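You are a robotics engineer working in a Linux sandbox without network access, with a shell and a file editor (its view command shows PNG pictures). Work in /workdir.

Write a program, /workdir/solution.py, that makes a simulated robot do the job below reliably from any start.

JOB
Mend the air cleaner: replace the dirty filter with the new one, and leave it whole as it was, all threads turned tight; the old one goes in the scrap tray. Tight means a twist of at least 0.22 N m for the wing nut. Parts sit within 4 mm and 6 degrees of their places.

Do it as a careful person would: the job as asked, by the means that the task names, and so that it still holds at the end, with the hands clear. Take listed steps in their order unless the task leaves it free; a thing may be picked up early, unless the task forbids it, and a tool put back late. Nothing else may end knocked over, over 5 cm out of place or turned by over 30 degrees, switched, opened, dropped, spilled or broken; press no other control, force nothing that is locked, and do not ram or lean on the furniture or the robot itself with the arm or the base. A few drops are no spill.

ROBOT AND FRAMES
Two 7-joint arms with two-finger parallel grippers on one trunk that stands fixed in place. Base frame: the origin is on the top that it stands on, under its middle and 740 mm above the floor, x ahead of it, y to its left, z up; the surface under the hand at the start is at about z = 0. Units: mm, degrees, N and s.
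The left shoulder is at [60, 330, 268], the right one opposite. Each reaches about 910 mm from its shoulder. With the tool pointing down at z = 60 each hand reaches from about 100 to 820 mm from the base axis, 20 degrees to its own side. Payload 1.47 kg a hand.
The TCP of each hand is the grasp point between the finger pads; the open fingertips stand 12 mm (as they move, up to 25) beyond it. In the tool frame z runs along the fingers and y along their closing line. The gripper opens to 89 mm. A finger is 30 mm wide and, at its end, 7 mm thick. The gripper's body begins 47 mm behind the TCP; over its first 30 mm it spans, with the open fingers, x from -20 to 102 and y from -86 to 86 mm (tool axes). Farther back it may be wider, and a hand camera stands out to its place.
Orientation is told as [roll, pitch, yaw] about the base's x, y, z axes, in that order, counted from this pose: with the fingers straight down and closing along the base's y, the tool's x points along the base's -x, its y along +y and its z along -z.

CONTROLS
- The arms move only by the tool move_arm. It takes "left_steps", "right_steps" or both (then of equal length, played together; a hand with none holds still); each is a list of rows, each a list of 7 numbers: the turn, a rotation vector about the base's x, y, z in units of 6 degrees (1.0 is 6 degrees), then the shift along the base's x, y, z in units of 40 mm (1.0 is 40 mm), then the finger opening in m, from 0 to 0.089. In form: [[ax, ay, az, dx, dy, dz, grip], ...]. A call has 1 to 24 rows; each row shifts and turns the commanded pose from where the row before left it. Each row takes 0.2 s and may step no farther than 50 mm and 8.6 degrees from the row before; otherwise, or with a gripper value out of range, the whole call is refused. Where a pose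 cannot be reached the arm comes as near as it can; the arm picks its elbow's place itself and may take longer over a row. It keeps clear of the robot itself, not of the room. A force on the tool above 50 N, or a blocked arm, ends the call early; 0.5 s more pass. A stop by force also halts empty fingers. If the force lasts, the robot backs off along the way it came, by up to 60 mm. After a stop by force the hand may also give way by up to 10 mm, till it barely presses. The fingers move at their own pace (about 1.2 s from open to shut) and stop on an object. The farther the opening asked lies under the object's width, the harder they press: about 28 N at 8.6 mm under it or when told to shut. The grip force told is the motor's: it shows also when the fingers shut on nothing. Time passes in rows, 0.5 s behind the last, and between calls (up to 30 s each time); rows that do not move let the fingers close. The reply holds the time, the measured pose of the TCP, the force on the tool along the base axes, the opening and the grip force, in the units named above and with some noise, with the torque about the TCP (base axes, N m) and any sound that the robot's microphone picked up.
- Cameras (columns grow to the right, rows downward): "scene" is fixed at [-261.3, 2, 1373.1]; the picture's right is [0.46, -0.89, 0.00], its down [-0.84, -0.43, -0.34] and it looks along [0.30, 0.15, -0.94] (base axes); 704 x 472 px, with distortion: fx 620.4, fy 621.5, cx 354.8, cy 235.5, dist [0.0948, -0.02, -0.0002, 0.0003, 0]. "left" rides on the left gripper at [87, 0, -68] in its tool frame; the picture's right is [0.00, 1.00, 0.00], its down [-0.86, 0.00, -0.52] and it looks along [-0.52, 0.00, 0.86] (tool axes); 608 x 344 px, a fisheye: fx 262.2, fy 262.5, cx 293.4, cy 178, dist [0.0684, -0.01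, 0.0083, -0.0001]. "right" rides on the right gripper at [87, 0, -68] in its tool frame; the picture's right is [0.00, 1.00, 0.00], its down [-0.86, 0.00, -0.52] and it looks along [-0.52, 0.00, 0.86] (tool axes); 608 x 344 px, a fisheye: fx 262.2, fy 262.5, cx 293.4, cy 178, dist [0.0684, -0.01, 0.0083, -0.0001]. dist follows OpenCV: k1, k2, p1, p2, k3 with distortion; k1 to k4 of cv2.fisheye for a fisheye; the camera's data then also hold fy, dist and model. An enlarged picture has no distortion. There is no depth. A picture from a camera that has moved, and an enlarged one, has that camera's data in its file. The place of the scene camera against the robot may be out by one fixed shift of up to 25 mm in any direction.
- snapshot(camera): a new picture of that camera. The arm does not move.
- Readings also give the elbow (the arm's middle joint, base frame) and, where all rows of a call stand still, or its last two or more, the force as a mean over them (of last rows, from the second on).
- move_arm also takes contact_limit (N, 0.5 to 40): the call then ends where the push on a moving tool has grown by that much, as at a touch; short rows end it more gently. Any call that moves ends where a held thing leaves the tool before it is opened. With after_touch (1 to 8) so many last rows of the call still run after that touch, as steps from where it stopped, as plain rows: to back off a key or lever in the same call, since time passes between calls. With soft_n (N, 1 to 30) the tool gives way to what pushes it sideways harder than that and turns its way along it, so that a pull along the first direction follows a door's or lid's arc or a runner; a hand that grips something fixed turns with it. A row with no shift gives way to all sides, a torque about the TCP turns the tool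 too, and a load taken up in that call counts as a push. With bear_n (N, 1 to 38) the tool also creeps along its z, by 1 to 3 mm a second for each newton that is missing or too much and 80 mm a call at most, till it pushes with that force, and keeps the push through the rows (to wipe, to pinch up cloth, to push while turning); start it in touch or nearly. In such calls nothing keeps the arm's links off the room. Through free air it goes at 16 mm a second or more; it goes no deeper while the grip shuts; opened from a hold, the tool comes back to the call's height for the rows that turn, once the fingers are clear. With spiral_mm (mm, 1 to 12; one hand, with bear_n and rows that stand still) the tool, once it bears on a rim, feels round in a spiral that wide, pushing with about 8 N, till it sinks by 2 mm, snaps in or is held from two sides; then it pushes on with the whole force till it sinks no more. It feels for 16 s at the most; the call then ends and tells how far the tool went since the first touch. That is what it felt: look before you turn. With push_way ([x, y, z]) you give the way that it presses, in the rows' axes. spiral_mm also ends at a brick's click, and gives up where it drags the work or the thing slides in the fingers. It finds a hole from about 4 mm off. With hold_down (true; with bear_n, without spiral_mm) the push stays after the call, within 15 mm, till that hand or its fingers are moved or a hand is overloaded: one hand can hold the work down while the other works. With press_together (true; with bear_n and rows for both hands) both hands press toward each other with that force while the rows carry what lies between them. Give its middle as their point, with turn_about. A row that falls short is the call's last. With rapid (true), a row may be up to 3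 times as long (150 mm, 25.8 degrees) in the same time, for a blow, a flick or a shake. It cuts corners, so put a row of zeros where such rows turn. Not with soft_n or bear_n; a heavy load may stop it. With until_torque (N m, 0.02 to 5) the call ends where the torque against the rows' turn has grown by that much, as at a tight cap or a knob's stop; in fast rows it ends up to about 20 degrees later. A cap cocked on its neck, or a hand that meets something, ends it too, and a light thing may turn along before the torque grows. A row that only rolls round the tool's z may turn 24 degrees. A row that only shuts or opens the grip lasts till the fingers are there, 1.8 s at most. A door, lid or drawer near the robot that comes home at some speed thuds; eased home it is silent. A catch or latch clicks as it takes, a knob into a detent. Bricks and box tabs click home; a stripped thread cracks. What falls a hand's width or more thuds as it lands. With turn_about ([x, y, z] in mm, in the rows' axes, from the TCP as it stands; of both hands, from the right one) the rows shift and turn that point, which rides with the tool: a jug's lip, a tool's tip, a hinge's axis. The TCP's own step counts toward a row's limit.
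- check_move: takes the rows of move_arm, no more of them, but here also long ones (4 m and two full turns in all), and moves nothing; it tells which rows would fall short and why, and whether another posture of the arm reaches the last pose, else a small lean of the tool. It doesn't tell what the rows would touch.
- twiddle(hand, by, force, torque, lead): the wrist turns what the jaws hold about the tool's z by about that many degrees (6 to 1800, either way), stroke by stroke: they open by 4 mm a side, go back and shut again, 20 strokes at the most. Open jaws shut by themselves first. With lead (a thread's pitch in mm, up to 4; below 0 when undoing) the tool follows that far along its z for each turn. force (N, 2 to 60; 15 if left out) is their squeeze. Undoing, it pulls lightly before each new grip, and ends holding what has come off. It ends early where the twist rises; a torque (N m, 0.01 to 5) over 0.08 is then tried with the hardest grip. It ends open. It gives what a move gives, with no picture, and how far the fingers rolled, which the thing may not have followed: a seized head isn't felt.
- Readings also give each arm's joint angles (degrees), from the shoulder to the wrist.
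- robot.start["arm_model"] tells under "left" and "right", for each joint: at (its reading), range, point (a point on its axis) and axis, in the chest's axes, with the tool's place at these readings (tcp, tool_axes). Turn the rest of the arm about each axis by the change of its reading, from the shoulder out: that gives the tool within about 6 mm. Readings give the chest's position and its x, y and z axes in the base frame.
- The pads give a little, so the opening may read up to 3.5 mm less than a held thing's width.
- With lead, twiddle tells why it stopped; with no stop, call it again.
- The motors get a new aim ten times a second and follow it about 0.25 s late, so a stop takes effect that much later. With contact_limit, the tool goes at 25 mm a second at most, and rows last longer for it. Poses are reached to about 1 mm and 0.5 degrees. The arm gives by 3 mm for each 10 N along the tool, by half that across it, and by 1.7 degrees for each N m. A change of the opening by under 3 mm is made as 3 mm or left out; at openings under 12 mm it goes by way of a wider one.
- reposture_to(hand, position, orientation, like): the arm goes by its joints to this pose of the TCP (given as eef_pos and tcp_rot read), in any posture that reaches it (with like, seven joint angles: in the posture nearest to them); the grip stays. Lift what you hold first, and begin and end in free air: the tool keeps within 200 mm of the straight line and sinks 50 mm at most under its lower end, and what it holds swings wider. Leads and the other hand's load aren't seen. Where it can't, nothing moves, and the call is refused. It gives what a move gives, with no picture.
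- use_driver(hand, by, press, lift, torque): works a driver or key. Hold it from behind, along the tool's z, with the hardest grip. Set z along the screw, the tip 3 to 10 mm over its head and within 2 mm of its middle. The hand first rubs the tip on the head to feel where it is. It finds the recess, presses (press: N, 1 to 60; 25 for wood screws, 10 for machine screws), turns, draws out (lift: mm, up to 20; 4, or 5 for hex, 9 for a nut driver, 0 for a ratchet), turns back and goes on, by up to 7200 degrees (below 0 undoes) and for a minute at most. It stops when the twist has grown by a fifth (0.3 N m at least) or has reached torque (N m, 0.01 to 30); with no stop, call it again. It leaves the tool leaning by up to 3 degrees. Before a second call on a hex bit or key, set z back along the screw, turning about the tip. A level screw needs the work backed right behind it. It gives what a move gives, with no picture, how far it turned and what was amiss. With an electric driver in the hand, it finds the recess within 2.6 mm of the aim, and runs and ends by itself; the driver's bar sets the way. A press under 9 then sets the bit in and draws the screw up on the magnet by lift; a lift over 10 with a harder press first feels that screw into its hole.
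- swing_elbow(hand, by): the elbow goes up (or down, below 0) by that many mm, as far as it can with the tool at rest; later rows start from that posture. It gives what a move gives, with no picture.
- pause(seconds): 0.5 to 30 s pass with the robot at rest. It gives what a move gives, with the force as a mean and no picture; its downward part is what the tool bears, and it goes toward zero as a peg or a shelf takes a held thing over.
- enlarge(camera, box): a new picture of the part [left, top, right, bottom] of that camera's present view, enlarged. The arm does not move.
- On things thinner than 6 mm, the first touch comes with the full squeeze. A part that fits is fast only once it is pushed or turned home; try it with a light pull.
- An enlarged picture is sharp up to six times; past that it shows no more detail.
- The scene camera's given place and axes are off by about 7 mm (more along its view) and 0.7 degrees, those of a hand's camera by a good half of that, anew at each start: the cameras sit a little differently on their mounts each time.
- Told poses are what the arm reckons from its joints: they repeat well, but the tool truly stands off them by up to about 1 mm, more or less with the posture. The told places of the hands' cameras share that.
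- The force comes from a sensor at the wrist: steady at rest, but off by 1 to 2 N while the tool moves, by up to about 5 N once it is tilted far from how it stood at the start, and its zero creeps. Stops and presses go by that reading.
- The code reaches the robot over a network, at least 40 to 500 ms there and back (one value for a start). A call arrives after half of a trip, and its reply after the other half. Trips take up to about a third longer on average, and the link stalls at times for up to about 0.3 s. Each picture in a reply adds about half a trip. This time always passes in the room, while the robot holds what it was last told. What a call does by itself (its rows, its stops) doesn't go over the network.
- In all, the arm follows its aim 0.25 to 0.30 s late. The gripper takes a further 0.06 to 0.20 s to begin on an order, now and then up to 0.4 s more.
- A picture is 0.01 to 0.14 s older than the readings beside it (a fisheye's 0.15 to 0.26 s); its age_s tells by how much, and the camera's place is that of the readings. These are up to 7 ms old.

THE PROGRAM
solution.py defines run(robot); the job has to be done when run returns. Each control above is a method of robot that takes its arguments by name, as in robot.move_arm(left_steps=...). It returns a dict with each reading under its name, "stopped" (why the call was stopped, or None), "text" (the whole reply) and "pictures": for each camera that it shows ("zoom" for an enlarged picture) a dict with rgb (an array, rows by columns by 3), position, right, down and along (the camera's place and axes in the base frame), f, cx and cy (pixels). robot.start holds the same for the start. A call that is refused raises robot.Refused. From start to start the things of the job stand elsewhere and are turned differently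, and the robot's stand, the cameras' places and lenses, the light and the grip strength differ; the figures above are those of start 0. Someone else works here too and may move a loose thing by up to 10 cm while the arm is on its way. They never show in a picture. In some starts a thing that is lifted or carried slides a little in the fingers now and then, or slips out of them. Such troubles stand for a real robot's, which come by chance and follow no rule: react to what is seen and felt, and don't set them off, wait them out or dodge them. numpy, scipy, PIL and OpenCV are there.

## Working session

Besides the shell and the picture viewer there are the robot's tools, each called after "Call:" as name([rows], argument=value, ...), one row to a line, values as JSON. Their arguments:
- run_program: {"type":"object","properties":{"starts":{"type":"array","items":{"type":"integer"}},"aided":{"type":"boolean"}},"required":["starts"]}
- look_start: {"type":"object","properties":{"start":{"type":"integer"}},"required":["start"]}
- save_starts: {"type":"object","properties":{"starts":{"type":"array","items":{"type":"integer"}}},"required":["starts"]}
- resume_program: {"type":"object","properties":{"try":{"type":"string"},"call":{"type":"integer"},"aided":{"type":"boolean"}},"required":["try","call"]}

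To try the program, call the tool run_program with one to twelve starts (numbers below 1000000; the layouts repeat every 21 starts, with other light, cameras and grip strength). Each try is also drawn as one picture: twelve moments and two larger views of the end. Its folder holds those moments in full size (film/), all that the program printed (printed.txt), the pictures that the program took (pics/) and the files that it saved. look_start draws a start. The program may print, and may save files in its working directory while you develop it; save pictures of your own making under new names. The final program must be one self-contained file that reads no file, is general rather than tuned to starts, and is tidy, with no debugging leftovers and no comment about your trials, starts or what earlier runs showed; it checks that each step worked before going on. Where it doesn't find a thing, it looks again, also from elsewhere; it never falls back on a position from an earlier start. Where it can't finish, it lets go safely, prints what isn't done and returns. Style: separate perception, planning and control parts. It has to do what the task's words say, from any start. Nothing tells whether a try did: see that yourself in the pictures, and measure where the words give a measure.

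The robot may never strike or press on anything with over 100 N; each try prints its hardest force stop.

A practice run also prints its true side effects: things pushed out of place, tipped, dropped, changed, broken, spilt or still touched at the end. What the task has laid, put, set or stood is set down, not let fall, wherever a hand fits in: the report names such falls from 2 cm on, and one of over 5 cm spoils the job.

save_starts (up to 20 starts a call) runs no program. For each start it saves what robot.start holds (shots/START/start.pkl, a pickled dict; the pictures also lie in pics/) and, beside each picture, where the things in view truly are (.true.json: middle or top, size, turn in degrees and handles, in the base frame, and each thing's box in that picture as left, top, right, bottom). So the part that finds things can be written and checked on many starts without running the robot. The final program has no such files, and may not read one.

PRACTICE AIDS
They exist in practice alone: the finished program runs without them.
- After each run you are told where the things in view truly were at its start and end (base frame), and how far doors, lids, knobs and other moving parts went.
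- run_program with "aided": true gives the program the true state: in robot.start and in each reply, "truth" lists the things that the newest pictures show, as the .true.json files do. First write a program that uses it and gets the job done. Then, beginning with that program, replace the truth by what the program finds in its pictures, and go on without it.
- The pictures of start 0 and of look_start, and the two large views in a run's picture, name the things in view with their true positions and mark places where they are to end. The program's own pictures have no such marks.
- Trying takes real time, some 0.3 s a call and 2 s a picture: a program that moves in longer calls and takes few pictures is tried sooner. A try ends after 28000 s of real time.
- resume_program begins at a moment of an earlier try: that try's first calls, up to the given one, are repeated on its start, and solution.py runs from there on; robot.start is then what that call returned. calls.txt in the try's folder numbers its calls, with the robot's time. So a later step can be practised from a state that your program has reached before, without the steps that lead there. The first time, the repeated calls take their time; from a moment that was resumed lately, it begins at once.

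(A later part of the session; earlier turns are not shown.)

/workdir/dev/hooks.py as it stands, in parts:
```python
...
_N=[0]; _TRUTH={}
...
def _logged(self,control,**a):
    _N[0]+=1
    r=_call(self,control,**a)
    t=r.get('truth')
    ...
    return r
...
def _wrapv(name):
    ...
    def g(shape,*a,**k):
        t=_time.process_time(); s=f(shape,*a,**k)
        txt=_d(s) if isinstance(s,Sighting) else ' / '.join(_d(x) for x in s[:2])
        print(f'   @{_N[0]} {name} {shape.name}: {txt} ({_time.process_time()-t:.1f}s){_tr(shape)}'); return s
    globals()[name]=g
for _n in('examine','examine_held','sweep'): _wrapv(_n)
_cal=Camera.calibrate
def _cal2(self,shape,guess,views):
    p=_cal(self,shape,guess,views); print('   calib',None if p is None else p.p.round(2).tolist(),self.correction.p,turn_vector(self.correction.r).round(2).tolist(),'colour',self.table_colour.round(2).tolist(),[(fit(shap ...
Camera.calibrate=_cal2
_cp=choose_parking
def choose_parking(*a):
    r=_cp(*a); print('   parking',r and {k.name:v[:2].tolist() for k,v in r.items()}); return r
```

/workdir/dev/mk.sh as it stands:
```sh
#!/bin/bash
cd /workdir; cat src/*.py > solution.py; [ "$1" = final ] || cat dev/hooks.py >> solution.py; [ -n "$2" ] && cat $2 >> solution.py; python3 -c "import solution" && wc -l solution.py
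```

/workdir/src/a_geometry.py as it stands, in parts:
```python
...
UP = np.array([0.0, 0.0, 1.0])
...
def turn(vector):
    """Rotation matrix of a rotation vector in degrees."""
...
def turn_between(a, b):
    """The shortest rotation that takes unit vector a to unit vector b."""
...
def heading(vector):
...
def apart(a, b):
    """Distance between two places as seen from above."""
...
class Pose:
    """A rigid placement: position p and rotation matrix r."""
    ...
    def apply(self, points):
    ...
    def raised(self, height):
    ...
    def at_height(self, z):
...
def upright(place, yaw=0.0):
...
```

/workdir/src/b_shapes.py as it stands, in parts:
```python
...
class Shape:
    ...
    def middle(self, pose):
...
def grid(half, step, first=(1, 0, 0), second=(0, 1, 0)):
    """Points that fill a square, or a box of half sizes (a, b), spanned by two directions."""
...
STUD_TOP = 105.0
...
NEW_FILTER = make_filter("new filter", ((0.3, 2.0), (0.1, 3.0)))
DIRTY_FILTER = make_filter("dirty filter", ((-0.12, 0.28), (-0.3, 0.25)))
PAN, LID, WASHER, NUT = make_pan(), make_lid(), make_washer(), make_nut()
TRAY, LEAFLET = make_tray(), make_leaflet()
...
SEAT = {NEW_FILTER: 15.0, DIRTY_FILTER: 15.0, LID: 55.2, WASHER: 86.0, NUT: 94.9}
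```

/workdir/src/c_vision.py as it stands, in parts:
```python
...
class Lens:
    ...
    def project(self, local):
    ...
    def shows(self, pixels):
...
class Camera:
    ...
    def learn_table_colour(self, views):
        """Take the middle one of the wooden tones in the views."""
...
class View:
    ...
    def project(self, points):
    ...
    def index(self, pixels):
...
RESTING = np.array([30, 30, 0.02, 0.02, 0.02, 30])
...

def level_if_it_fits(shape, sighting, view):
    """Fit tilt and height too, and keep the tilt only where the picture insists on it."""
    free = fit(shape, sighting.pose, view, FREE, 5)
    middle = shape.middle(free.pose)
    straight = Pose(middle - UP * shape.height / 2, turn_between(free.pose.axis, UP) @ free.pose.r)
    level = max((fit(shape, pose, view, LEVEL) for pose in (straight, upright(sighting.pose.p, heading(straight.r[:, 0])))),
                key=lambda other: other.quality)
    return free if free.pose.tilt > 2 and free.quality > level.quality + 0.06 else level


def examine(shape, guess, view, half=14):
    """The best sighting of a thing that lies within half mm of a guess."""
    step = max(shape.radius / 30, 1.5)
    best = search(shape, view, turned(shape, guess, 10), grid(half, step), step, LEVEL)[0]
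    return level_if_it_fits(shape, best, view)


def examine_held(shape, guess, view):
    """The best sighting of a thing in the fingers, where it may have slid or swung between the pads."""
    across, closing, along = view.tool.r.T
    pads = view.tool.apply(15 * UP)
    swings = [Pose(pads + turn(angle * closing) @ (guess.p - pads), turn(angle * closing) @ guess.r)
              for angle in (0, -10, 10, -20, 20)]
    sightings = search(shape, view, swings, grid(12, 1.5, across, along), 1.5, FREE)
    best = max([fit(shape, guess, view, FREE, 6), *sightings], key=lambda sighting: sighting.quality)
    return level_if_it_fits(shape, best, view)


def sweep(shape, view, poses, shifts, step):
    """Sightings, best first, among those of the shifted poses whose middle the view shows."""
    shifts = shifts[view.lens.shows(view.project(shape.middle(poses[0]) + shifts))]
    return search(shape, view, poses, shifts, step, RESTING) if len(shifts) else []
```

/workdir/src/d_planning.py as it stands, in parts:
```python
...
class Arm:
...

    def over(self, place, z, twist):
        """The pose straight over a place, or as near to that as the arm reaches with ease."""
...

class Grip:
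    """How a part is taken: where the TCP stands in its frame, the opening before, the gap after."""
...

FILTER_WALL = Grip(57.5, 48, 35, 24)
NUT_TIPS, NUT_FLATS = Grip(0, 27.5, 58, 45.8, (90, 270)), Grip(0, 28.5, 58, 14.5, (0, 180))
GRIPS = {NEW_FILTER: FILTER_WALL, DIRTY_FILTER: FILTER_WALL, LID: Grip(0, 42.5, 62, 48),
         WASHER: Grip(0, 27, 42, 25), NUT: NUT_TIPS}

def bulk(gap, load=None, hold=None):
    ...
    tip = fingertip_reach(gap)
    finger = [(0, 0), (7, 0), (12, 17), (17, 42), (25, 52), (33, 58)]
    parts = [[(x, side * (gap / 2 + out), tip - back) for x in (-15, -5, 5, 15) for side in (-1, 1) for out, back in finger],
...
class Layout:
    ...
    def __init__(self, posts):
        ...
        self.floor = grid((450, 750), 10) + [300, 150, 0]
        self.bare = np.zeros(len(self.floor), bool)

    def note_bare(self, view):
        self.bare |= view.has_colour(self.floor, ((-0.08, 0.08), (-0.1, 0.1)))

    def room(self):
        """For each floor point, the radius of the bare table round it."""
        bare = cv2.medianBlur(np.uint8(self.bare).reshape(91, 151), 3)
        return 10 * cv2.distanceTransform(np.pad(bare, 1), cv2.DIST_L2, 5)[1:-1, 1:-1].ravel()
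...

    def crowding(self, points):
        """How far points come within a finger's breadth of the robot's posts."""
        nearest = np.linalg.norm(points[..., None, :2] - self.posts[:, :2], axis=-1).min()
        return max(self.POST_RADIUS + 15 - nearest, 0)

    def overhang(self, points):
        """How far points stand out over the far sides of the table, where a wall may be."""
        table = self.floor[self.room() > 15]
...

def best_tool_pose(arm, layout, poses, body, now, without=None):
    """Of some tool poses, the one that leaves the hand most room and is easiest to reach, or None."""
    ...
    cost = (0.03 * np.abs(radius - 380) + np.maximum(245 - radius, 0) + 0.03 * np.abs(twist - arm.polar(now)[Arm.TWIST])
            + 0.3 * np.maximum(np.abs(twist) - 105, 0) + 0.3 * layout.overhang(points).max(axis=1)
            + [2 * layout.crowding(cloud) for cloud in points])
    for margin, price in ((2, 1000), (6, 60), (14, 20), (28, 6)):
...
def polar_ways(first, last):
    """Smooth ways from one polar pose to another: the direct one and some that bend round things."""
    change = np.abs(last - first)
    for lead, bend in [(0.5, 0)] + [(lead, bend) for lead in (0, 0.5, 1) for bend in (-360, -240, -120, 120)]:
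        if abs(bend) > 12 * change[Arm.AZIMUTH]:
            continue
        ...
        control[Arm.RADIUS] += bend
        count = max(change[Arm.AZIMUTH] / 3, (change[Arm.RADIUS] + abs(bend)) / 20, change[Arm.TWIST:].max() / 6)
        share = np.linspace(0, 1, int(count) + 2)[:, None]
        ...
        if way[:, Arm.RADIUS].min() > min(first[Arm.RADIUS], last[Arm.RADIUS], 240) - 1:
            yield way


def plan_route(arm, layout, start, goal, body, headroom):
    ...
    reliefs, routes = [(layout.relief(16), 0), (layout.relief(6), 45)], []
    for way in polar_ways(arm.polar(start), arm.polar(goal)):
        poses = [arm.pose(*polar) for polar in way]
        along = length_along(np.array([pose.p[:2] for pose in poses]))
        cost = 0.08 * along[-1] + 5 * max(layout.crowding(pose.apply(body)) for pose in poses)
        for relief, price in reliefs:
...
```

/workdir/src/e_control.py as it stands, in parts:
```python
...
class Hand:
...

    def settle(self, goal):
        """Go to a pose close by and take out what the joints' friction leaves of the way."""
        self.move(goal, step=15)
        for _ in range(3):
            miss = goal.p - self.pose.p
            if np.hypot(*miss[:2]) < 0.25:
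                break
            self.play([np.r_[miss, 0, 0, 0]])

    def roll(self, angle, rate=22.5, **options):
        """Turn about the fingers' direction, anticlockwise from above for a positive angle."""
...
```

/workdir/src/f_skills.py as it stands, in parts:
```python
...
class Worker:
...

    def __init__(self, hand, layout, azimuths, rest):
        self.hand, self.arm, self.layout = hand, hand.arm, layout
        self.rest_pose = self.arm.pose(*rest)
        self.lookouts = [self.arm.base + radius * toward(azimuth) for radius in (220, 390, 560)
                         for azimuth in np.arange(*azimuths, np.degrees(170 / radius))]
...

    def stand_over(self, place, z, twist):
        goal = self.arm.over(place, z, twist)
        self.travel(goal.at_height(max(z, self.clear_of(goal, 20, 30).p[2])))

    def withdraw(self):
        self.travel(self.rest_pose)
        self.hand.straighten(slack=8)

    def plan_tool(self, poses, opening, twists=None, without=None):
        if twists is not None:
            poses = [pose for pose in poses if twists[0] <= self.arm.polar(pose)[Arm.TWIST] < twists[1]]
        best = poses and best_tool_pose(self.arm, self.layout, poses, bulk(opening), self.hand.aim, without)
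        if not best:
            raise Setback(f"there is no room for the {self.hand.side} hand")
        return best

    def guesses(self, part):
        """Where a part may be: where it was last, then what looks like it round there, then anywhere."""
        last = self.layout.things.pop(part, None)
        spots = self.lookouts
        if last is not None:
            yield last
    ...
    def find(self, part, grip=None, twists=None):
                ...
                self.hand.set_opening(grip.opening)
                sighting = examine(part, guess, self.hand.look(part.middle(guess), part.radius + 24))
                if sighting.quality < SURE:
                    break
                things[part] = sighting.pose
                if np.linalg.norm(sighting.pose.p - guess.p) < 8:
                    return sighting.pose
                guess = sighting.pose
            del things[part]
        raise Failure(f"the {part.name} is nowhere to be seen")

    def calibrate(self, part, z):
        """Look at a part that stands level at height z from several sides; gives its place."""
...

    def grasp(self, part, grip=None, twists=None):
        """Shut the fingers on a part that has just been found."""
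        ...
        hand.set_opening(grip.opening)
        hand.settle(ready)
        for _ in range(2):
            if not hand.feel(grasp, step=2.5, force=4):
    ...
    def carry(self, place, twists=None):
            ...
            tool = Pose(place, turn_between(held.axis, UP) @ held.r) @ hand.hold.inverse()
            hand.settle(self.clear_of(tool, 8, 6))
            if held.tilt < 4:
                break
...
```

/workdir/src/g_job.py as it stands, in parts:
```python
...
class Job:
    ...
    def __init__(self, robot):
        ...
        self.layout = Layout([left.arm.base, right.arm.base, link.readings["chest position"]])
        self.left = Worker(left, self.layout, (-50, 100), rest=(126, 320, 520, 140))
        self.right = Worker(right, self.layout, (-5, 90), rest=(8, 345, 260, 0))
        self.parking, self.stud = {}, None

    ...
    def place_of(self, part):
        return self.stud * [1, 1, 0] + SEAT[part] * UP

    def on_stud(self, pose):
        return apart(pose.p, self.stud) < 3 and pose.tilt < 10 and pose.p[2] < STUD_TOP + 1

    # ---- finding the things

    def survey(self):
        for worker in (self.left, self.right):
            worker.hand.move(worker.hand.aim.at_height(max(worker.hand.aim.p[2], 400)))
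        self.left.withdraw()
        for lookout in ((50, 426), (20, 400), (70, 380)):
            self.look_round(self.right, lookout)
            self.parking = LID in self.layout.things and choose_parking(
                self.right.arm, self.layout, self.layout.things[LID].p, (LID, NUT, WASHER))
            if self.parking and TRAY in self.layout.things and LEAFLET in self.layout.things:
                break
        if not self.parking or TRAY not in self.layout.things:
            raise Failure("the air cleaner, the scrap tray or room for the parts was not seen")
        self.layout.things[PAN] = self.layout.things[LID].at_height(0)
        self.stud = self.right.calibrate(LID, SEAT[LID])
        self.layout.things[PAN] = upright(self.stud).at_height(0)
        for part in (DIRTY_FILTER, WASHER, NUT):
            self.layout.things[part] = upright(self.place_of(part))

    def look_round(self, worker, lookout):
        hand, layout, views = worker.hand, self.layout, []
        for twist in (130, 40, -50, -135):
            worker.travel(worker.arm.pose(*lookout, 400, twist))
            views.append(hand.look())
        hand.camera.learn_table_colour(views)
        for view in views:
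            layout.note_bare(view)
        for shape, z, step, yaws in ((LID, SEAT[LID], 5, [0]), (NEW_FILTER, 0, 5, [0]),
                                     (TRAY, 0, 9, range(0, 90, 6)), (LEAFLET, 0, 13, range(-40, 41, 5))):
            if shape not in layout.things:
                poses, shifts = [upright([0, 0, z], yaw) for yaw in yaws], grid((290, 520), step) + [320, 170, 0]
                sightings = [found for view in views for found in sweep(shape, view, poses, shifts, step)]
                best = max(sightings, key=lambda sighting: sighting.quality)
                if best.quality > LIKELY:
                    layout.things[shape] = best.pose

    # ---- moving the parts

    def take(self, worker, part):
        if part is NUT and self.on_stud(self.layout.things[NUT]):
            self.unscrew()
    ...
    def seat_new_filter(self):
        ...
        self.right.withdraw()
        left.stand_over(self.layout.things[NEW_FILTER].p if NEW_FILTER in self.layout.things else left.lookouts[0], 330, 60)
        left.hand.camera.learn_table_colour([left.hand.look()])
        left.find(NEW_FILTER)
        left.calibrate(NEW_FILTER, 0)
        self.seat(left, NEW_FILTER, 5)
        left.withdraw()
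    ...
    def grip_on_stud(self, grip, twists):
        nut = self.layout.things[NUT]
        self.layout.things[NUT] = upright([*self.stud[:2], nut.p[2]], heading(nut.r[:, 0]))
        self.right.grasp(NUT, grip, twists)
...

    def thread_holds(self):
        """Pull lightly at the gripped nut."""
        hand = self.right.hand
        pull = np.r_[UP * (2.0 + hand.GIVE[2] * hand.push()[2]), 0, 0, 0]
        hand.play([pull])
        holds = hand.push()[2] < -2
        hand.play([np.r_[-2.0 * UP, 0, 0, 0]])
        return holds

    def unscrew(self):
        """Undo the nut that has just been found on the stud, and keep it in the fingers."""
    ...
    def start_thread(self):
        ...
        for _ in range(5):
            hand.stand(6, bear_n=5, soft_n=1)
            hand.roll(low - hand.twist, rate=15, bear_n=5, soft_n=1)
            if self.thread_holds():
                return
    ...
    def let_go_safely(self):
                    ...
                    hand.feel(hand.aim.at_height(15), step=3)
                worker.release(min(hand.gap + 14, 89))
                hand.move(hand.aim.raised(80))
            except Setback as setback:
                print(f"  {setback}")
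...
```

View /workdir/dev/v.png

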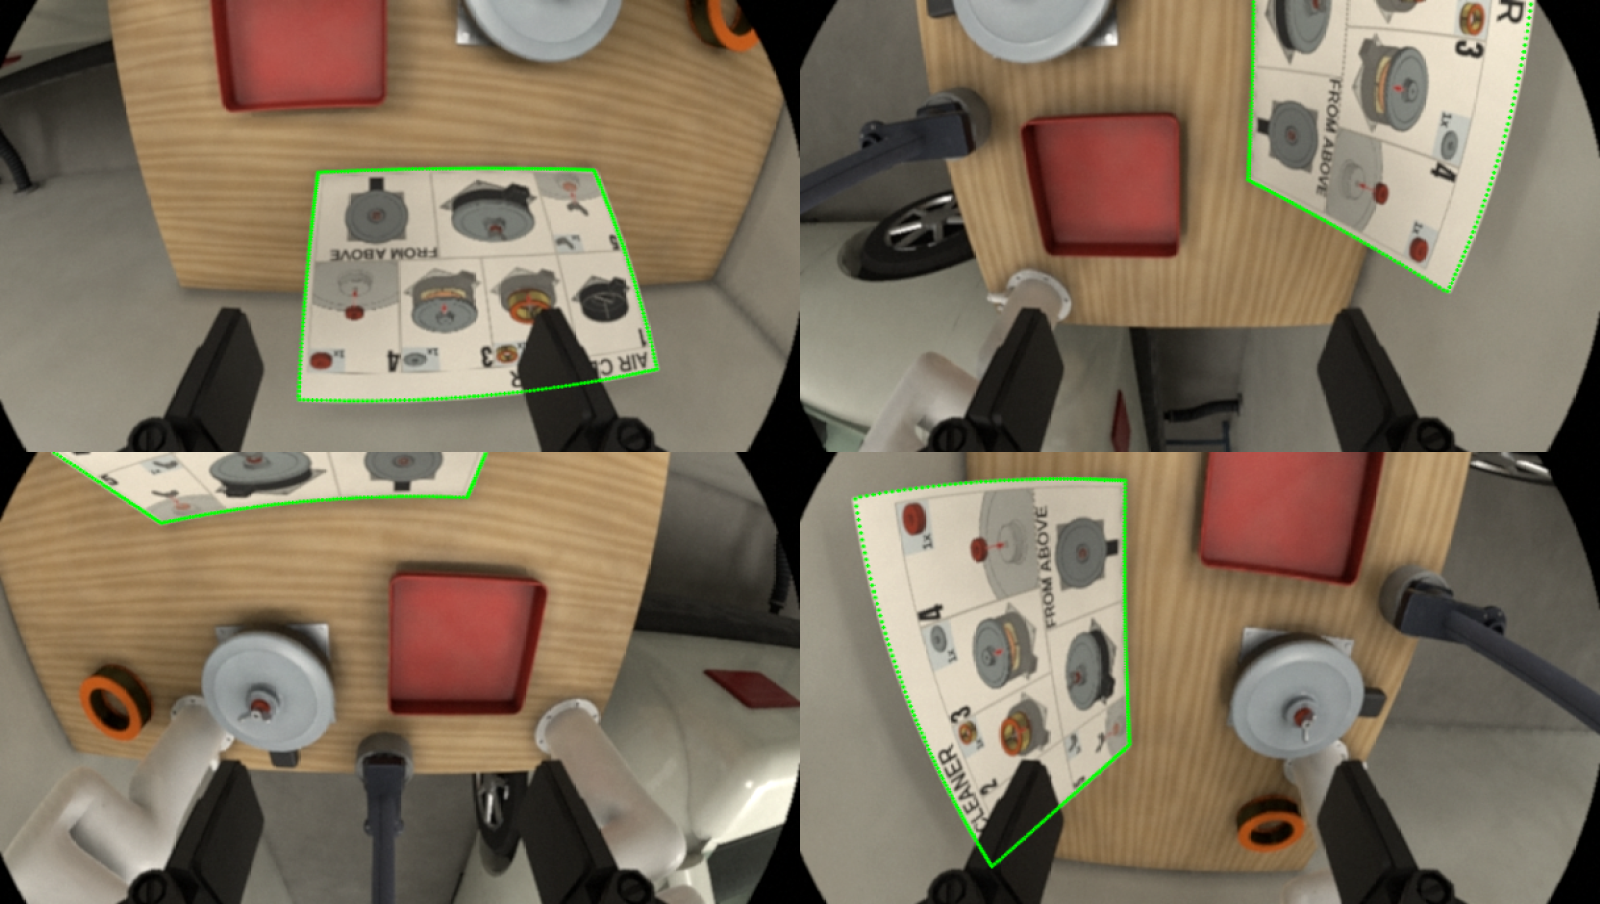

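```bash
cd /workdir; python3 - <<'EOF'
import re
def sub(f,a,b,cnt=1):
    s=open(f).read(); assert a in s,(f,a); open(f,'w').write(s.replace(a,b) if cnt==0 else s.replace(a,b,cnt))
def between(f,a,b,new):
    s=open(f).read(); i=s.index(a); j=s.index(b,i) if b else len(s); open(f,'w').write(s[:i]+new+s[j:])
P='src/d_planning.py'; V='src/c_vision.py'; C='src/e_control.py'; K='src/f_skills.py'; J='src/g_job.py'
sub(P,"(17, 42), (25, 52), (33, 58)]","(17, 42), (28, 54), (42, 63)]")
sub(P,"Grip(57.5, 48, 35, 24)","Grip(57.5, 54, 35, 24)")
sub(P,"Grip(0, 27, 42, 25)","Grip(0, 27, 42, 25.8)")
between(V,"def level_if_it_fits","def sweep",'''def level_if_it_fits(shape, sighting, view):
    """Fit tilt and height too, and keep the tilt only where the picture insists on it."""
    free = fit(shape, sighting.pose, view, FREE, 5)
    yaw = heading(turn_between(free.pose.axis, UP) @ free.pose.r[:, 0])
    starts = (shape.middle(free.pose) - UP * shape.height / 2, sighting.pose.p)
    level = max((fit(shape, upright(start, yaw), view, LEVEL) for start in starts), key=lambda other: other.quality)
    insists = free.pose.tilt > (1.5 if shape.radius > 30 else 4) and free.quality > level.quality + 0.05
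    return free if insists else level


def slid_onto(pose, view, point, normal, most=3.0):
    """The pose moved along the line of sight, where a picture is least sure, onto a plane close by."""
    sight = (pose.p - view.pose.p) / np.linalg.norm(pose.p - view.pose.p)
    way = normal @ (point - pose.p) / (normal @ sight)
    return Pose(pose.p + way * sight, pose.r) if abs(way) < most else pose


def examine(shape, guess, view, half=14):
    """The best sighting of a thing that lies within half mm of a guess."""
    step = max(shape.radius / 30, 1.5)
    best = search(shape, view, turned(shape, guess, 10), grid(half, step), step, LEVEL)[0]
    return level_if_it_fits(shape, best, view)


def examine_held(shape, guess, view):
    """The best sighting of a thing in the fingers, where it may have slid or swung between the pads."""
    across, closing, along = view.tool.r.T
    pads = view.tool.apply(15 * UP)
    swings = [Pose(pads + turn(angle * closing) @ (guess.p - pads), turn(angle * closing) @ guess.r)
              for angle in (0, -10, 10, -20, 20)]
    sightings = search(shape, view, swings, grid(12, 1.5, across, along), 1.5, FREE)
    best = max([fit(shape, guess, view, FREE, 6), *sightings], key=lambda sighting: sighting.quality)
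    best = level_if_it_fits(shape, best, view)
    if shape.radius < 30:
        best.pose = slid_onto(best.pose, view, guess.p, across)
    return best


''')
s=open(V).read().rstrip()+'''


def survey_for(shape, views, z, step, yaws=(0,)):
    """Sightings of a thing that stands at height z anywhere before the robot, rated by all the views."""
    poses, shifts = [upright([0, 0, z], yaw) for yaw in yaws], grid((290, 520), step) + [320, 170, 0]
    sightings = [sighting for view in views for sighting in sweep(shape, view, poses, shifts, step)[:2]]
    for sighting in sightings:
        qualities = [fit(shape, sighting.pose, view, RESTING, 6).quality for view in views
                     if view.lens.shows(view.project(sighting.pose.apply(shape.points))).mean() > 0.6]
        sighting.quality = sum(qualities) / (len(qualities) + 0.4)
    return sorted((sighting for sighting in sightings if sighting.quality > LIKELY), key=lambda found: -found.quality)


'''
open(V,'w').write(s)
between(C,"    def settle(","    def roll(",'''    def settle(self, goal):
        """Come down to a pose from just above, steering out what the joints' friction leaves."""
        self.move(goal.raised(9), step=15)
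        for gain in (0, 0.9, 0.7):
            self.play([np.r_[gain * (goal.p - self.pose.p)[:2], -3, 0, 0, 0]])

''')
sub(K,"        hand.settle(ready)\n","        hand.move(ready, step=15)\n")
sub(K,'''                sighting = examine(part, guess, self.hand.look(part.middle(guess), part.radius + 24))
''','''                view = self.hand.look(part.middle(guess), part.radius + 24)
                sighting = examine(part, guess, view)
''')
sub(K,'''                things[part] = sighting.pose
                if np.linalg.norm(sighting.pose.p - guess.p) < 8:
                    return sighting.pose
                guess = sighting.pose
''','''                things[part] = self.layout.rested(part, sighting.pose, view)
                if np.linalg.norm(things[part].p - guess.p) < 8:
                    return things[part]
                guess = things[part]
''')
between(K,"    def calibrate(","    def grasp(",'''    def calibrate(self, part, guess):
        """Look at a level part from several sides to correct the camera; gives its pose, or None."""
        views = []
        self.layout.things[part] = guess
        for above, twist in ((200, -80), (110, -80), (110, 10), (110, 100)):
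            self.stand_over(guess.p, guess.p[2] + part.height + above, twist)
            views.append(self.hand.look(part.middle(guess), part.radius + 24))
        self.layout.things[part] = self.hand.camera.calibrate(part, guess, views)
        return self.layout.things[part] or self.layout.things.pop(part)

''')
sub(K,"            hand.settle(self.clear_of(tool, 8, 6))\n","            hand.settle(self.clear_of(tool, 8, 4))\n")
sub(P,'''    def crowding(''','''    def on_stud(self, pose):
        return PAN in self.things and apart(pose.p, self.things[PAN].p) < 3 and pose.tilt < 10 and pose.p[2] < STUD_TOP

    def rested(self, part, pose, view):
        """A small part's sighting, made surer by knowing what it must rest on."""
        if part.radius > 30 or pose.tilt > 1:
            return pose
        if self.on_stud(pose):
            return slid_onto(pose, view, self.things[PAN].p, view.tool.r[:, 0])
        return slid_onto(pose, view, np.zeros(3), UP)

    def crowding(''')
between(J,"    def on_stud(","    # ---- moving the parts",'''    # ---- finding the things

    def survey(self):
        for worker in (self.left, self.right):
            worker.hand.move(worker.hand.aim.at_height(max(worker.hand.aim.p[2], 400)))
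        self.left.withdraw()
        right, views = self.right, []
        for lookout in ((50, 426), (20, 400), (70, 380)):
            right.hand.move(right.hand.aim.at_height(400))
            for twist in (130, 40, -50, -135):
                right.travel(right.arm.pose(*lookout, 400, twist))
                views.append(right.hand.look())
            right.hand.camera.learn_table_colour(views)
            if self.find_cleaner(views) and self.find_surroundings(views):
                return
        if not self.parking or TRAY not in self.layout.things:
            raise Failure("the air cleaner, the scrap tray or room for the parts was not seen")

    def find_cleaner(self, views):
        things = self.layout.things
        for sighting in [] if PAN in things else survey_for(LID, views, SEAT[LID], 5)[:2]:
            if self.right.calibrate(LID, sighting.pose):
                things[PAN] = things[LID].at_height(0)
                things.update({part: upright(self.place_of(part)) for part in (DIRTY_FILTER, WASHER, NUT)})
                break
        return PAN in things

    def find_surroundings(self, views):
        layout = self.layout
        for view in views:
            layout.note_bare(view)
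        for shape, step, yaws in ((NEW_FILTER, 5, [0]), (TRAY, 9, range(0, 90, 6)), (LEAFLET, 13, range(-40, 41, 5))):
            for sighting in [] if shape in layout.things else survey_for(shape, views, 0, step, yaws)[:1]:
                layout.things[shape] = sighting.pose
        self.parking = choose_parking(self.right.arm, layout, layout.things[PAN].p, (LID, NUT, WASHER))
        return self.parking and TRAY in layout.things and LEAFLET in layout.things

''')
sub(J,"        self.parking, self.stud = {}, None","        self.parking = None")
sub(J,"return self.stud * [1, 1, 0] + SEAT[part] * UP","return self.layout.things[PAN].p + SEAT[part] * UP")
sub(J,"self.on_stud(","self.layout.on_stud(",0)
sub(J,"upright([*self.stud[:2], nut.p[2]], heading(nut.r[:, 0]))","upright(self.layout.things[PAN].p + nut.p[2] * UP, heading(nut.r[:, 0]))")
sub(J,'''        left.find(NEW_FILTER)
        left.calibrate(NEW_FILTER, 0)
''','''        self.persist(left, lambda: left.calibrate(NEW_FILTER, upright(left.find(NEW_FILTER).p).at_height(0)))
''')
between(J,"    def thread_holds(","    def unscrew(",'''    def thread_holds(self):
        """Pull lightly at the gripped nut."""
        hand = self.right.hand
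        pull = np.r_[UP * (2.4 + hand.GIVE[2] * hand.push()[2]), 0, 0, 0]
        hand.play([pull])
        holds = hand.push()[2] < -1.5
        hand.play([-pull])
        return holds

''')
sub(J,'''bear_n=5, soft_n=1)
            if self.thread_holds():''','''bear_n=5, soft_n=1)
            hand.ease()
            if self.thread_holds():''')
sub(J,'''                worker.release(min(hand.gap + 14, 89))
                hand.move(hand.aim.raised(80))
''','''                if hand.aim.p[2] < 250:
                    worker.release(min(hand.gap + 14, 89))
                    hand.move(hand.aim.raised(80))
''')
H='dev/hooks.py'
sub(H,"for _n in('examine','examine_held','sweep')","for _n in('examine','examine_held','sweep','survey_for')")
sub(H,"t=_time.process_time(); s=f(shape,*a,**k)\n","t=_time.process_time(); _Q.append(name); s=f(shape,*a,**k); _Q.pop()\n        if 'survey_for' in _Q: return s\n")
sub(H,"_N=[0];","_Q=[]; _N=[0];")
sub(H,"for x in s[:2])","for x in (s[:2] if name=='sweep' else s[:1]+[y for y in s if apart(y.pose.p,s[0].pose.p)>20][:1]))")
sub(H,"    _N[0]+=1\n","    _N[0]+=1\n")
sub(H,"p=_cal(self,shape,guess,views);","_Q.append('survey_for'); p=_cal(self,shape,guess,views); _Q.pop();")
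open('dev/ed.py','w').write('''def sub(f,a,b,cnt=1):
    s=open(f).read(); assert a in s,(f,a); open(f,'w').write(s.replace(a,b) if cnt==0 else s.replace(a,b,cnt))
def between(f,a,b,new):
    s=open(f).read(); i=s.index(a); j=s.index(b,i) if b else len(s); open(f,'w').write(s[:i]+new+s[j:])
G,S,V,P,C,K,J=['/workdir/src/'+n+'.py' for n in 'a_geometry b_shapes c_vision d_planning e_control f_skills g_job'.split()]; H='/workdir/dev/hooks.py'
''')
EOF
dev/mk.sh; grep -n "snapshot\|enlarge" runs/019_start0/calls.txt | head -5; sed -n 1,24p runs/019_start0/calls.txt | tr '\n' ';'
```

```text
1411 solution.py
8:8 15.1 s snapshot
11:11 20.3 s snapshot
14:14 25.6 s snapshot
17:17 30.7 s snapshot
22:22 51.1 s enlarge
1 0.9 s move_arm;2 2.3 s move_arm;3 7.8 s move_arm;4 10.5 s move_arm;5 12.1 s reposture_to;6 13.8 s move_arm;7 14.9 s pause;8 15.1 s snapshot;9 19.1 s move_arm;10 20.2 s pause;11 20.3 s snapshot;12 24.3 s move_arm;13 25.5 s pause;14 25.6 s snapshot;15 29.4 s move_arm;16 30.6 s pause;17 30.7 s snapshot;18 47.3 s move_arm;19 48.6 s reposture_to;20 49.8 s reposture_to;21 51.0 s pause;22 51.1 s enlarge;23 52.5 s move_arm;24 53.6 s pause;
```

Call:
run_program(starts=[0,1], aided=true)

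```text
start 0: the program ran to its end; ended at 37 s after 18 calls; force stops 0; side effects: none; picture: runs/021_start0/film.png
truly, at the start (base frame, mm): new filter middle [114.0, 497.0, 25.0], turned -4.0 degrees; air cleaner lid middle [157.0, 170.0, 71.0], turned -90.0 degrees; sealing washer middle [157.0, 170.0, 91.0], turned -90.0 degrees; wing nut middle [157.0, 170.0, 107.0], turned -90.0 degrees; cleaner scrap top [217.0, -110.0, 4.0], turned -90.0 degrees; air cleaner leaflet middle [510.0, 110.0, 133.0], turned -88.0 degrees; scrap tray middle [217.0, -110.0, 20.0], turned -90.0 degrees
truly, at the end (base frame, mm): new filter middle [114.0, 497.0, 25.0], turned -4.0 degrees; air cleaner lid middle [157.0, 170.0, 71.0], turned -90.0 degrees; sealing washer middle [157.0, 170.0, 91.0], turned -90.0 degrees; wing nut middle [157.0, 170.0, 107.0], turned -90.0 degrees; cleaner scrap top [217.0, -110.0, 4.0], turned -90.0 degrees; air cleaner leaflet middle [510.0, 110.0, 133.0], turned -88.0 degrees; scrap tray middle [217.0, -110.0, 20.0], turned -90.0 degrees
      #1 l 1  p[303.4, 439.0, 400.5] r[0.1, 0.0, 0.0] F[0.2, 0.0, 0.0] T0.0 g88.7 q[-50, -40, 15, 121, 10, 98, 143] left joints allow a turn about the tool's z of: [360.0, -70.0]
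      #2 r 3  p[385.1, 69.2, 400.1] r[0.0, 0.0, 0.0] F[0.0, -0.2, -0.3] T-0.01 g88.7 q[48, 10, 3, 76, -1, 94, -129] 
      #3 l 24  p[27.7, 632.7, 399.7] r[-0.2, 0.0, 60.6] F[0.2, 0.3, 0.1] T-0.01 g88.7 q[-78, -32, -12, 117, -6, 95, 152] left joints allow a turn about the tool's z of: [360.0, -30.0]
      #4 l 10  p[-128.0, 588.9, 520.2] r[0.1, 0.2, 86.1] F[0.0, 0.0, 0.1] T0.0 g88.7 q[-87, -21, -25, 85, -10, 114, 151] left joints allow a turn about the tool's z of: [360.0, -30.0]
      #5 l REPOS  p[-128.3, 589.3, 519.9] r[0.1, 0.0, 86.1] F[0.1, -0.1, 0.0] T0.0 g88.7 q[-122, -18, -3, 86, -1, 113, 141] 
      #6 r 5  p[333.4, -4.2, 399.1] r[0.1, 0.0, -0.1] F[-0.2, 0.1, -0.3] T-0.01 g88.7 q[46, -9, 3, 98, 0, 90, -130] 
      #9 r 16  p[333.7, -3.7, 399.9] r[-0.1, -0.1, -89.8] F[-0.1, 0.1, -0.2] T-0.01 g88.7 q[40, -9, 9, 98, 1, 91, -41] 
      #12 r 16  p[333.1, -3.8, 400.6] r[0.0, -0.2, -179.7] F[0.0, -0.1, -0.2] T-0.01 g88.7 q[33, -9, 15, 98, 2, 91, 48] 
      #15 r 15  p[333.3, -4.1, 399.7] r[0.0, -0.1, 95.2] F[-0.1, 0.1, -0.2] T-0.01 g88.7 q[26, -10, 21, 98, 4, 91, 132] 
   @17 survey_for lid: [153.7 171.6  55.2] tilt 0.0 yaw -2 q 0.47 (2.5s)  TRUE [157.0, 170.0, 71.0] z[55.0, 86.0] tilt 0 yaw -90.0
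      #18 r 16  p[164.7, 188.0, 286.7] r[-0.2, 0.3, 169.7] F[-0.3, 0.2, -0.2] T-0.01 g88.7 q[46, 12, 36, 95, -8, 75, 94] right hand out of reach, approached as far as the arm can: row 15 (row 15: the arm would meet the other arm; short by 9.0 mm and 5.0 degrees)
Stopped, because the right hand did not get where it was sent. Not done: find the things; take off the wing nut; take off the washer; take off the lid; put the dirty filter in the scrap tray; seat the new filter; put the lid back; put the washer back; screw the wing nut tight; take the hands away.

start 1: the program ran to its end; ended at 383 s after 240 calls; force stops 1, the hardest at 50 N; side effects: none; picture: runs/021_start1/film.png
truly, at the start (base frame, mm): new filter middle [212.0, 502.0, 25.0], turned -59.0 degrees; air cleaner lid middle [157.0, 170.0, 71.0], turned -90.0 degrees; sealing washer middle [157.0, 170.0, 91.0], turned -90.0 degrees; wing nut middle [157.0, 170.0, 107.0], turned -90.0 degrees; cleaner scrap top [217.0, -110.0, 4.0], turned -90.0 degrees; air cleaner leaflet middle [462.0, 106.0, 133.0], turned -94.0 degrees
truly, at the end (base frame, mm): new filter middle [212.0, 502.0, 25.0], turned -59.0 degrees; air cleaner lid middle [461.0, -259.0, 16.0], turned -159.0 degrees; sealing washer middle [301.0, 70.0, 5.0], turned -107.0 degrees; wing nut middle [299.0, 171.0, 12.0], turned -109.0 degrees; dirty filter middle [218.0, -108.0, 29.0], turned -176.0 degrees; cleaner scrap top [217.0, -110.0, 4.0], turned -90.0 degrees; scrap tray middle [217.0, -110.0, 20.0], turned -90.0 degrees; air cleaner leaflet middle [462.0, 106.0, 133.0], turned -94.0 degrees
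} p[111.4, 136.2, 163.7] r[-0.2, 0.3, -52.2] F[-0.1, 0.4, -1.3] T-0.01 g24.3 q[55, 5, 29, 123, -2, 53, -42] 
      #225 r 2 {'contact_limit': 12} p[111.2, 135.8, 171.3] r[-0.3, 0.3, -52.2] F[-0.3, 0.1, -1.8] T0.0 g24.3 q[55, 4, 29, 123, -2, 54, -43] 
      #226 r 15  p[182.8, -64.6, 110.4] r[-0.4, 0.6, -139.8] F[-0.3, 0.5, -1.3] T-0.01 g24.3 q[46, -26, 21, 162, 14, 43, 15] 
   @228 examine_held dirty filter: [ 221.1 -108.7   54.9] tilt 0.0 yaw -98 q 0.84 (0.2s)  TRUE [221.0, -108.0, 80.0] z[55.0, 106.0] tilt 0 yaw -176.0
      #229 r 3  p[179.4, -65.1, 72.1] r[-0.3, 0.6, -139.7] F[0.0, 0.2, -1.3] T0.01 g24.3 q[45, -19, 23, 165, 14, 33, 16] 
      #230 r 1  p[179.5, -65.1, 69.5] r[-0.3, 0.6, -139.7] F[0.1, -0.2, -1.4] T0.0 g24.3 q[45, -18, 23, 165, 14, 32, 16] 
      #231 r 1  p[180.4, -65.2, 66.4] r[-0.3, 0.5, -139.7] F[0.0, 0.1, -1.3] T0.01 g24.3 q[45, -18, 23, 165, 13, 32, 16] 
      #232 r 1  p[179.5, -64.9, 63.1] r[-0.3, 0.6, -139.7] F[-0.1, 0.2, -1.4] T0.01 g24.3 q[45, -17, 24, 165, 13, 31, 16] 
      #233 r 7 {'contact_limit': 3.0} p[179.9, -64.5, 58.5] r[-0.1, 0.4, -139.7] F[-0.5, 0.1, 0.8] T0.0 g24.3 q[44, -16, 24, 165, 13, 30, 16] stopped in row 6 (right hand): the force on the tool changed by as much as was asked; the commanded pose now lies on the row's line, as far along as the tool got
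      #234 r 1  p[179.9, -64.6, 58.5] r[-0.1, 0.4, -139.7] F[-0.3, 0.2, 0.1] T0.0 g35.0 q[44, -16, 24, 165, 13, 30, 16] 
      #235 r 3  p[179.7, -65.3, 94.0] r[-0.2, 0.5, -139.7] F[-0.4, 0.2, -0.1] T0.0 g35.0 q[46, -24, 22, 163, 14, 39, 15] 
      #236 r 2  p[179.7, -65.8, 134.5] r[0.5, -0.4, -138.5] F[-0.1, 0.3, 0.0] T0.0 g35.0 q[46, -30, 21, 159, 13, 50, 14] 
   @238 examine dirty filter: [ 218.4 -108.2    4.4] tilt 0.0 yaw -107 q 0.81 (0.2s)  TRUE [218.0, -108.0, 29.0] z[4.0, 54.0] tilt 0 yaw -176.0
Done: put the dirty filter in the scrap tray.
      #239 r 23  p[401.4, -282.2, 259.6] r[0.2, 0.0, -172.2] F[-0.2, 0.2, -0.2] T0.0 g35.0 q[14, -26, -5, 136, -3, 69, 3] 
      #240 l 24  p[53.7, 673.2, 330.9] r[0.5, -0.7, 30.1] F[0.0, -0.3, 0.0] T-0.01 g88.9 q[-100, -27, 6, 126, 3, 80, 116] left joints allow a turn about the tool's z of: [360.0, -100.0] | stops so far: 1, the hardest at 50 N | stopped in row 14 (left hand): the force on the tool passed its limit at 50 N (the readings are
Stopped, because the left hand did not get where it was sent. Not done: seat the new filter; put the lid back; put the washer back; screw the wing nut tight; take the hands away.
```

```bash
cd /workdir; python3 - <<'EOF'
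exec(open('dev/ed.py').read())
sub(P,"for bend in (-360, -240, -120, 120)]:\n        if abs(bend) > 12","for bend in (-360, -240, -120)]:\n        if -bend > 12")
sub(P,"(change[Arm.RADIUS] + abs(bend)) / 20","(change[Arm.RADIUS] - bend) / 20")
sub(P,"some that bend round things","some that bend inward")
sub(P,"            yield way\n","            yield way, -0.03 * bend\n")
sub(P,"    for way in polar_ways","    for way, detour in polar_ways")
sub(P,"cost = 0.08 * along[-1] + 5 * max(layout.crowding(pose.apply(body)) for pose in poses)","cost = detour + 0.08 * along[-1] + 5 * max(layout.crowding(pose.apply(body)) for pose in poses)")
between(P,"    def crowding(","def best_tool_pose",'''    def crowding(self, points):
        """How far points come too near the robot's posts, or pass the table's far sides, where a wall may be."""
        nearest = np.linalg.norm(points[:, None, :2] - self.posts[:, :2], axis=-1).min()
        return max(self.POST_RADIUS + 15 - nearest, (points[:, :2] - self.far_corner).max(), 0)


''')
sub(P," + 0.3 * layout.overhang(points).max(axis=1)\n            + [2 *","\n            + [2 *")
sub(P,"        self.bare = np.zeros(len(self.floor), bool)\n","        self.bare = np.zeros(len(self.floor), bool)\n        self.far_corner = np.full(2, np.inf)\n")
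sub(P,"(-0.1, 0.1)))\n","(-0.1, 0.1)))\n        table = self.floor[self.room() > 25]\n        if len(table):\n            self.far_corner = table[:, :2].max(axis=0)\n")
between(P,"    def over(self","class Grip",'''
''')
between(K,"    def stand_over(","    def plan_tool(",'''    def stand_over(self, place, z, twist):
        """Go straight over a place, or as near to that as there is reach and room."""
        azimuth, farthest = heading(place - self.arm.base), np.clip(apart(place, self.arm.base), self.TUCKED, 680)
        goals = [self.arm.pose(azimuth, radius, z, twist) for radius in np.arange(farthest, self.TUCKED - 1, -15)]
        goal = min(goals, key=lambda pose: self.layout.crowding(pose.apply(self.hand.body)))
        self.travel(goal.at_height(max(z, self.clear_of(goal, 20, 30).p[2])))

    def swing_to(self, azimuth, twist):
        """Draw the hand in, high over everything, and swing it round its base."""
        now = self.arm.polar(self.hand.aim)
        self.hand.move(self.hand.aim.at_height(max(now[Arm.Z], self.HIGH - 150)))
        self.travel(self.arm.pose(now[Arm.AZIMUTH], self.TUCKED + 20, self.HIGH, np.clip(now[Arm.TWIST], -120, 120)))
        self.travel(self.arm.pose(azimuth, self.TUCKED + 20, self.HIGH, twist))

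    def withdraw(self):
        """Take the arm out of the other's way."""
        self.swing_to(self.rest_azimuth, 90)
        self.travel(self.arm.pose(self.rest_azimuth, 400, self.HIGH, 90))
        self.hand.straighten(slack=8)

''')
sub(K,'''    def __init__(self, hand, layout, azimuths, rest):
        self.hand, self.arm, self.layout = hand, hand.arm, layout
        self.rest_pose = self.arm.pose(*rest)
''','''    TUCKED, HIGH = 240.0, 400.0

    def __init__(self, hand, layout, azimuths, rest_azimuth):
        self.hand, self.arm, self.layout, self.rest_azimuth = hand, hand.arm, layout, rest_azimuth
''')
sub(J,"rest=(126, 320, 520, 140))","rest_azimuth=140)"); sub(J,"rest=(8, 345, 260, 0))","rest_azimuth=5)")
sub(J,"max(worker.hand.aim.p[2], 400)","max(worker.hand.aim.p[2], Worker.HIGH)")
sub(J,"right.hand.aim.at_height(400)","right.hand.aim.at_height(Worker.HIGH)"); sub(J,"*lookout, 400, twist","*lookout, Worker.HIGH, twist")
between(J,"        left.stand_over(self.layout.things[NEW","        left.hand.camera.learn",'''        left.swing_to(45, 90)
''')
sub(H,"r=_cp(*a); print('   parking',","r=_cp(*a); print('   far corner',a[1].far_corner,'parking',")
EOF
dev/mk.sh; grep -v "^      #" runs/021_start1/printed.txt | cut -c1-200 | head -40
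```

```text
1418 solution.py
   @17 survey_for lid: [166.1 162.1  55.2] tilt 0.0 yaw -2 q 0.50 / [165.1 141.5  55.2] tilt 0.0 yaw -10 q 0.35 (2.5s)  TRUE [157.0, 170.0, 71.0] z[55.0, 86.0] tilt 0 yaw -90.0
   calib [156.16, 169.27, 55.2] [  1.6   3.6 -12.8] [0.03, 0.16, 0.07] colour [0.18000000715255737, 0.25999999046325684] [[0.0, 0.1, 0.6], [0.1, -0.1, 0.5], [-0.0, 0.1, 0.8], [0.2, -0.2, 0.6]]
   @31 survey_for new filter: [209.3 502.1  -0. ] tilt 0.0 yaw 1 q 0.74 (2.1s)  TRUE [212.0, 502.0, 25.0] z[0.0, 50.0] tilt 0 yaw -59.0
   @31 survey_for scrap tray: [ 218.6 -109.    -0. ] tilt 0.0 yaw 1 q 0.77 (6.4s)  TRUE [217.0, -110.0, 20.0] z[0.0, 40.0] tilt 0 yaw -90.0
   @31 survey_for leaflet: [463.4 105.4   0. ] tilt 0.0 yaw -3 q 0.62 / [178.8  66.3   0. ] tilt 0.0 yaw -9 q 0.37 (3.6s)  TRUE [462.0, 106.0, 133.0] z[0.0, 265.0] tilt 0 yaw -94.0
   parking {'lid': [460.0, -260.0], 'wing nut': [300.0, 170.0], 'washer': [300.0, 70.0]}
Done: find the things.
   @35 examine wing nut: [156.7 170.6  96.9] tilt 0.0 yaw 90 q 0.80 (0.4s)  TRUE [157.0, 170.0, 107.0] z[95.0, 119.0] tilt 0 yaw -90.0
   @50 examine wing nut: [156.9 169.1  96.5] tilt 0.0 yaw 152 q 0.70 (0.4s)  TRUE [157.0, 170.0, 107.0] z[95.0, 119.0] tilt 0 yaw -29.0
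   @162 examine_held wing nut: [300.9 170.1  80.9] tilt 0.0 yaw -109 q 0.74 (0.3s)  TRUE [301.0, 171.0, 93.0] z[81.0, 106.0] tilt 0 yaw -109.0
   @172 examine wing nut: [298.7 170.8   0.5] tilt 0.0 yaw -109 q 0.75 (0.4s)  TRUE [299.0, 171.0, 12.0] z[0.0, 24.0] tilt 0 yaw -109.0
Done: take off the wing nut.
   @176 examine washer: [155.6 170.   88.4] tilt 0.0 yaw 6 q 0.72 (0.3s)  TRUE [157.0, 170.0, 91.0] z[86.0, 95.0] tilt 0 yaw -89.0
   @183 examine_held washer: [299.7  70.5  14.2] tilt 0.0 yaw -14 q 0.63 (0.3s)  TRUE [300.0, 71.0, 18.0] z[13.0, 22.0] tilt 1 yaw -106.0
   @193 examine washer: [299.7  70.7   2.2] tilt 0.0 yaw -11 q 0.77 (0.2s)  TRUE [301.0, 70.0, 5.0] z[0.0, 9.0] tilt 0 yaw -107.0
Done: take off the washer.
   @197 examine lid: [156.3 169.3  56.1] tilt 0.0 yaw -0 q 0.82 (0.2s)  TRUE [157.0, 170.0, 71.0] z[55.0, 86.0] tilt 0 yaw -90.0
   @205 examine_held lid: [ 459.4 -259.9   13.4] tilt 0.0 yaw -71 q 0.80 (0.3s)  TRUE [460.0, -259.0, 28.0] z[12.0, 44.0] tilt 0 yaw -159.0
   @215 examine lid: [ 460.1 -260.3    0.8] tilt 0.0 yaw -73 q 0.83 (0.2s)  TRUE [461.0, -259.0, 16.0] z[0.0, 31.0] tilt 0 yaw -159.0
Done: take off the lid.
   @220 examine dirty filter: [156.2 170.1  15.2] tilt 0.0 yaw -2 q 0.82 (0.2s)  TRUE [157.0, 170.0, 40.0] z[15.0, 65.0] tilt 0 yaw -90.0
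   @228 examine_held dirty filter: [ 221.1 -108.7   54.9] tilt 0.0 yaw -98 q 0.84 (0.2s)  TRUE [221.0, -108.0, 80.0] z[55.0, 106.0] tilt 0 yaw -176.0
   @238 examine dirty filter: [ 218.4 -108.2    4.4] tilt 0.0 yaw -107 q 0.81 (0.2s)  TRUE [218.0, -108.0, 29.0] z[4.0, 54.0] tilt 0 yaw -176.0
Done: put the dirty filter in the scrap tray.
Stopped, because the left hand did not get where it was sent. Not done: seat the new filter; put the lid back; put the washer back; screw the wing nut tight; take the hands away.
```

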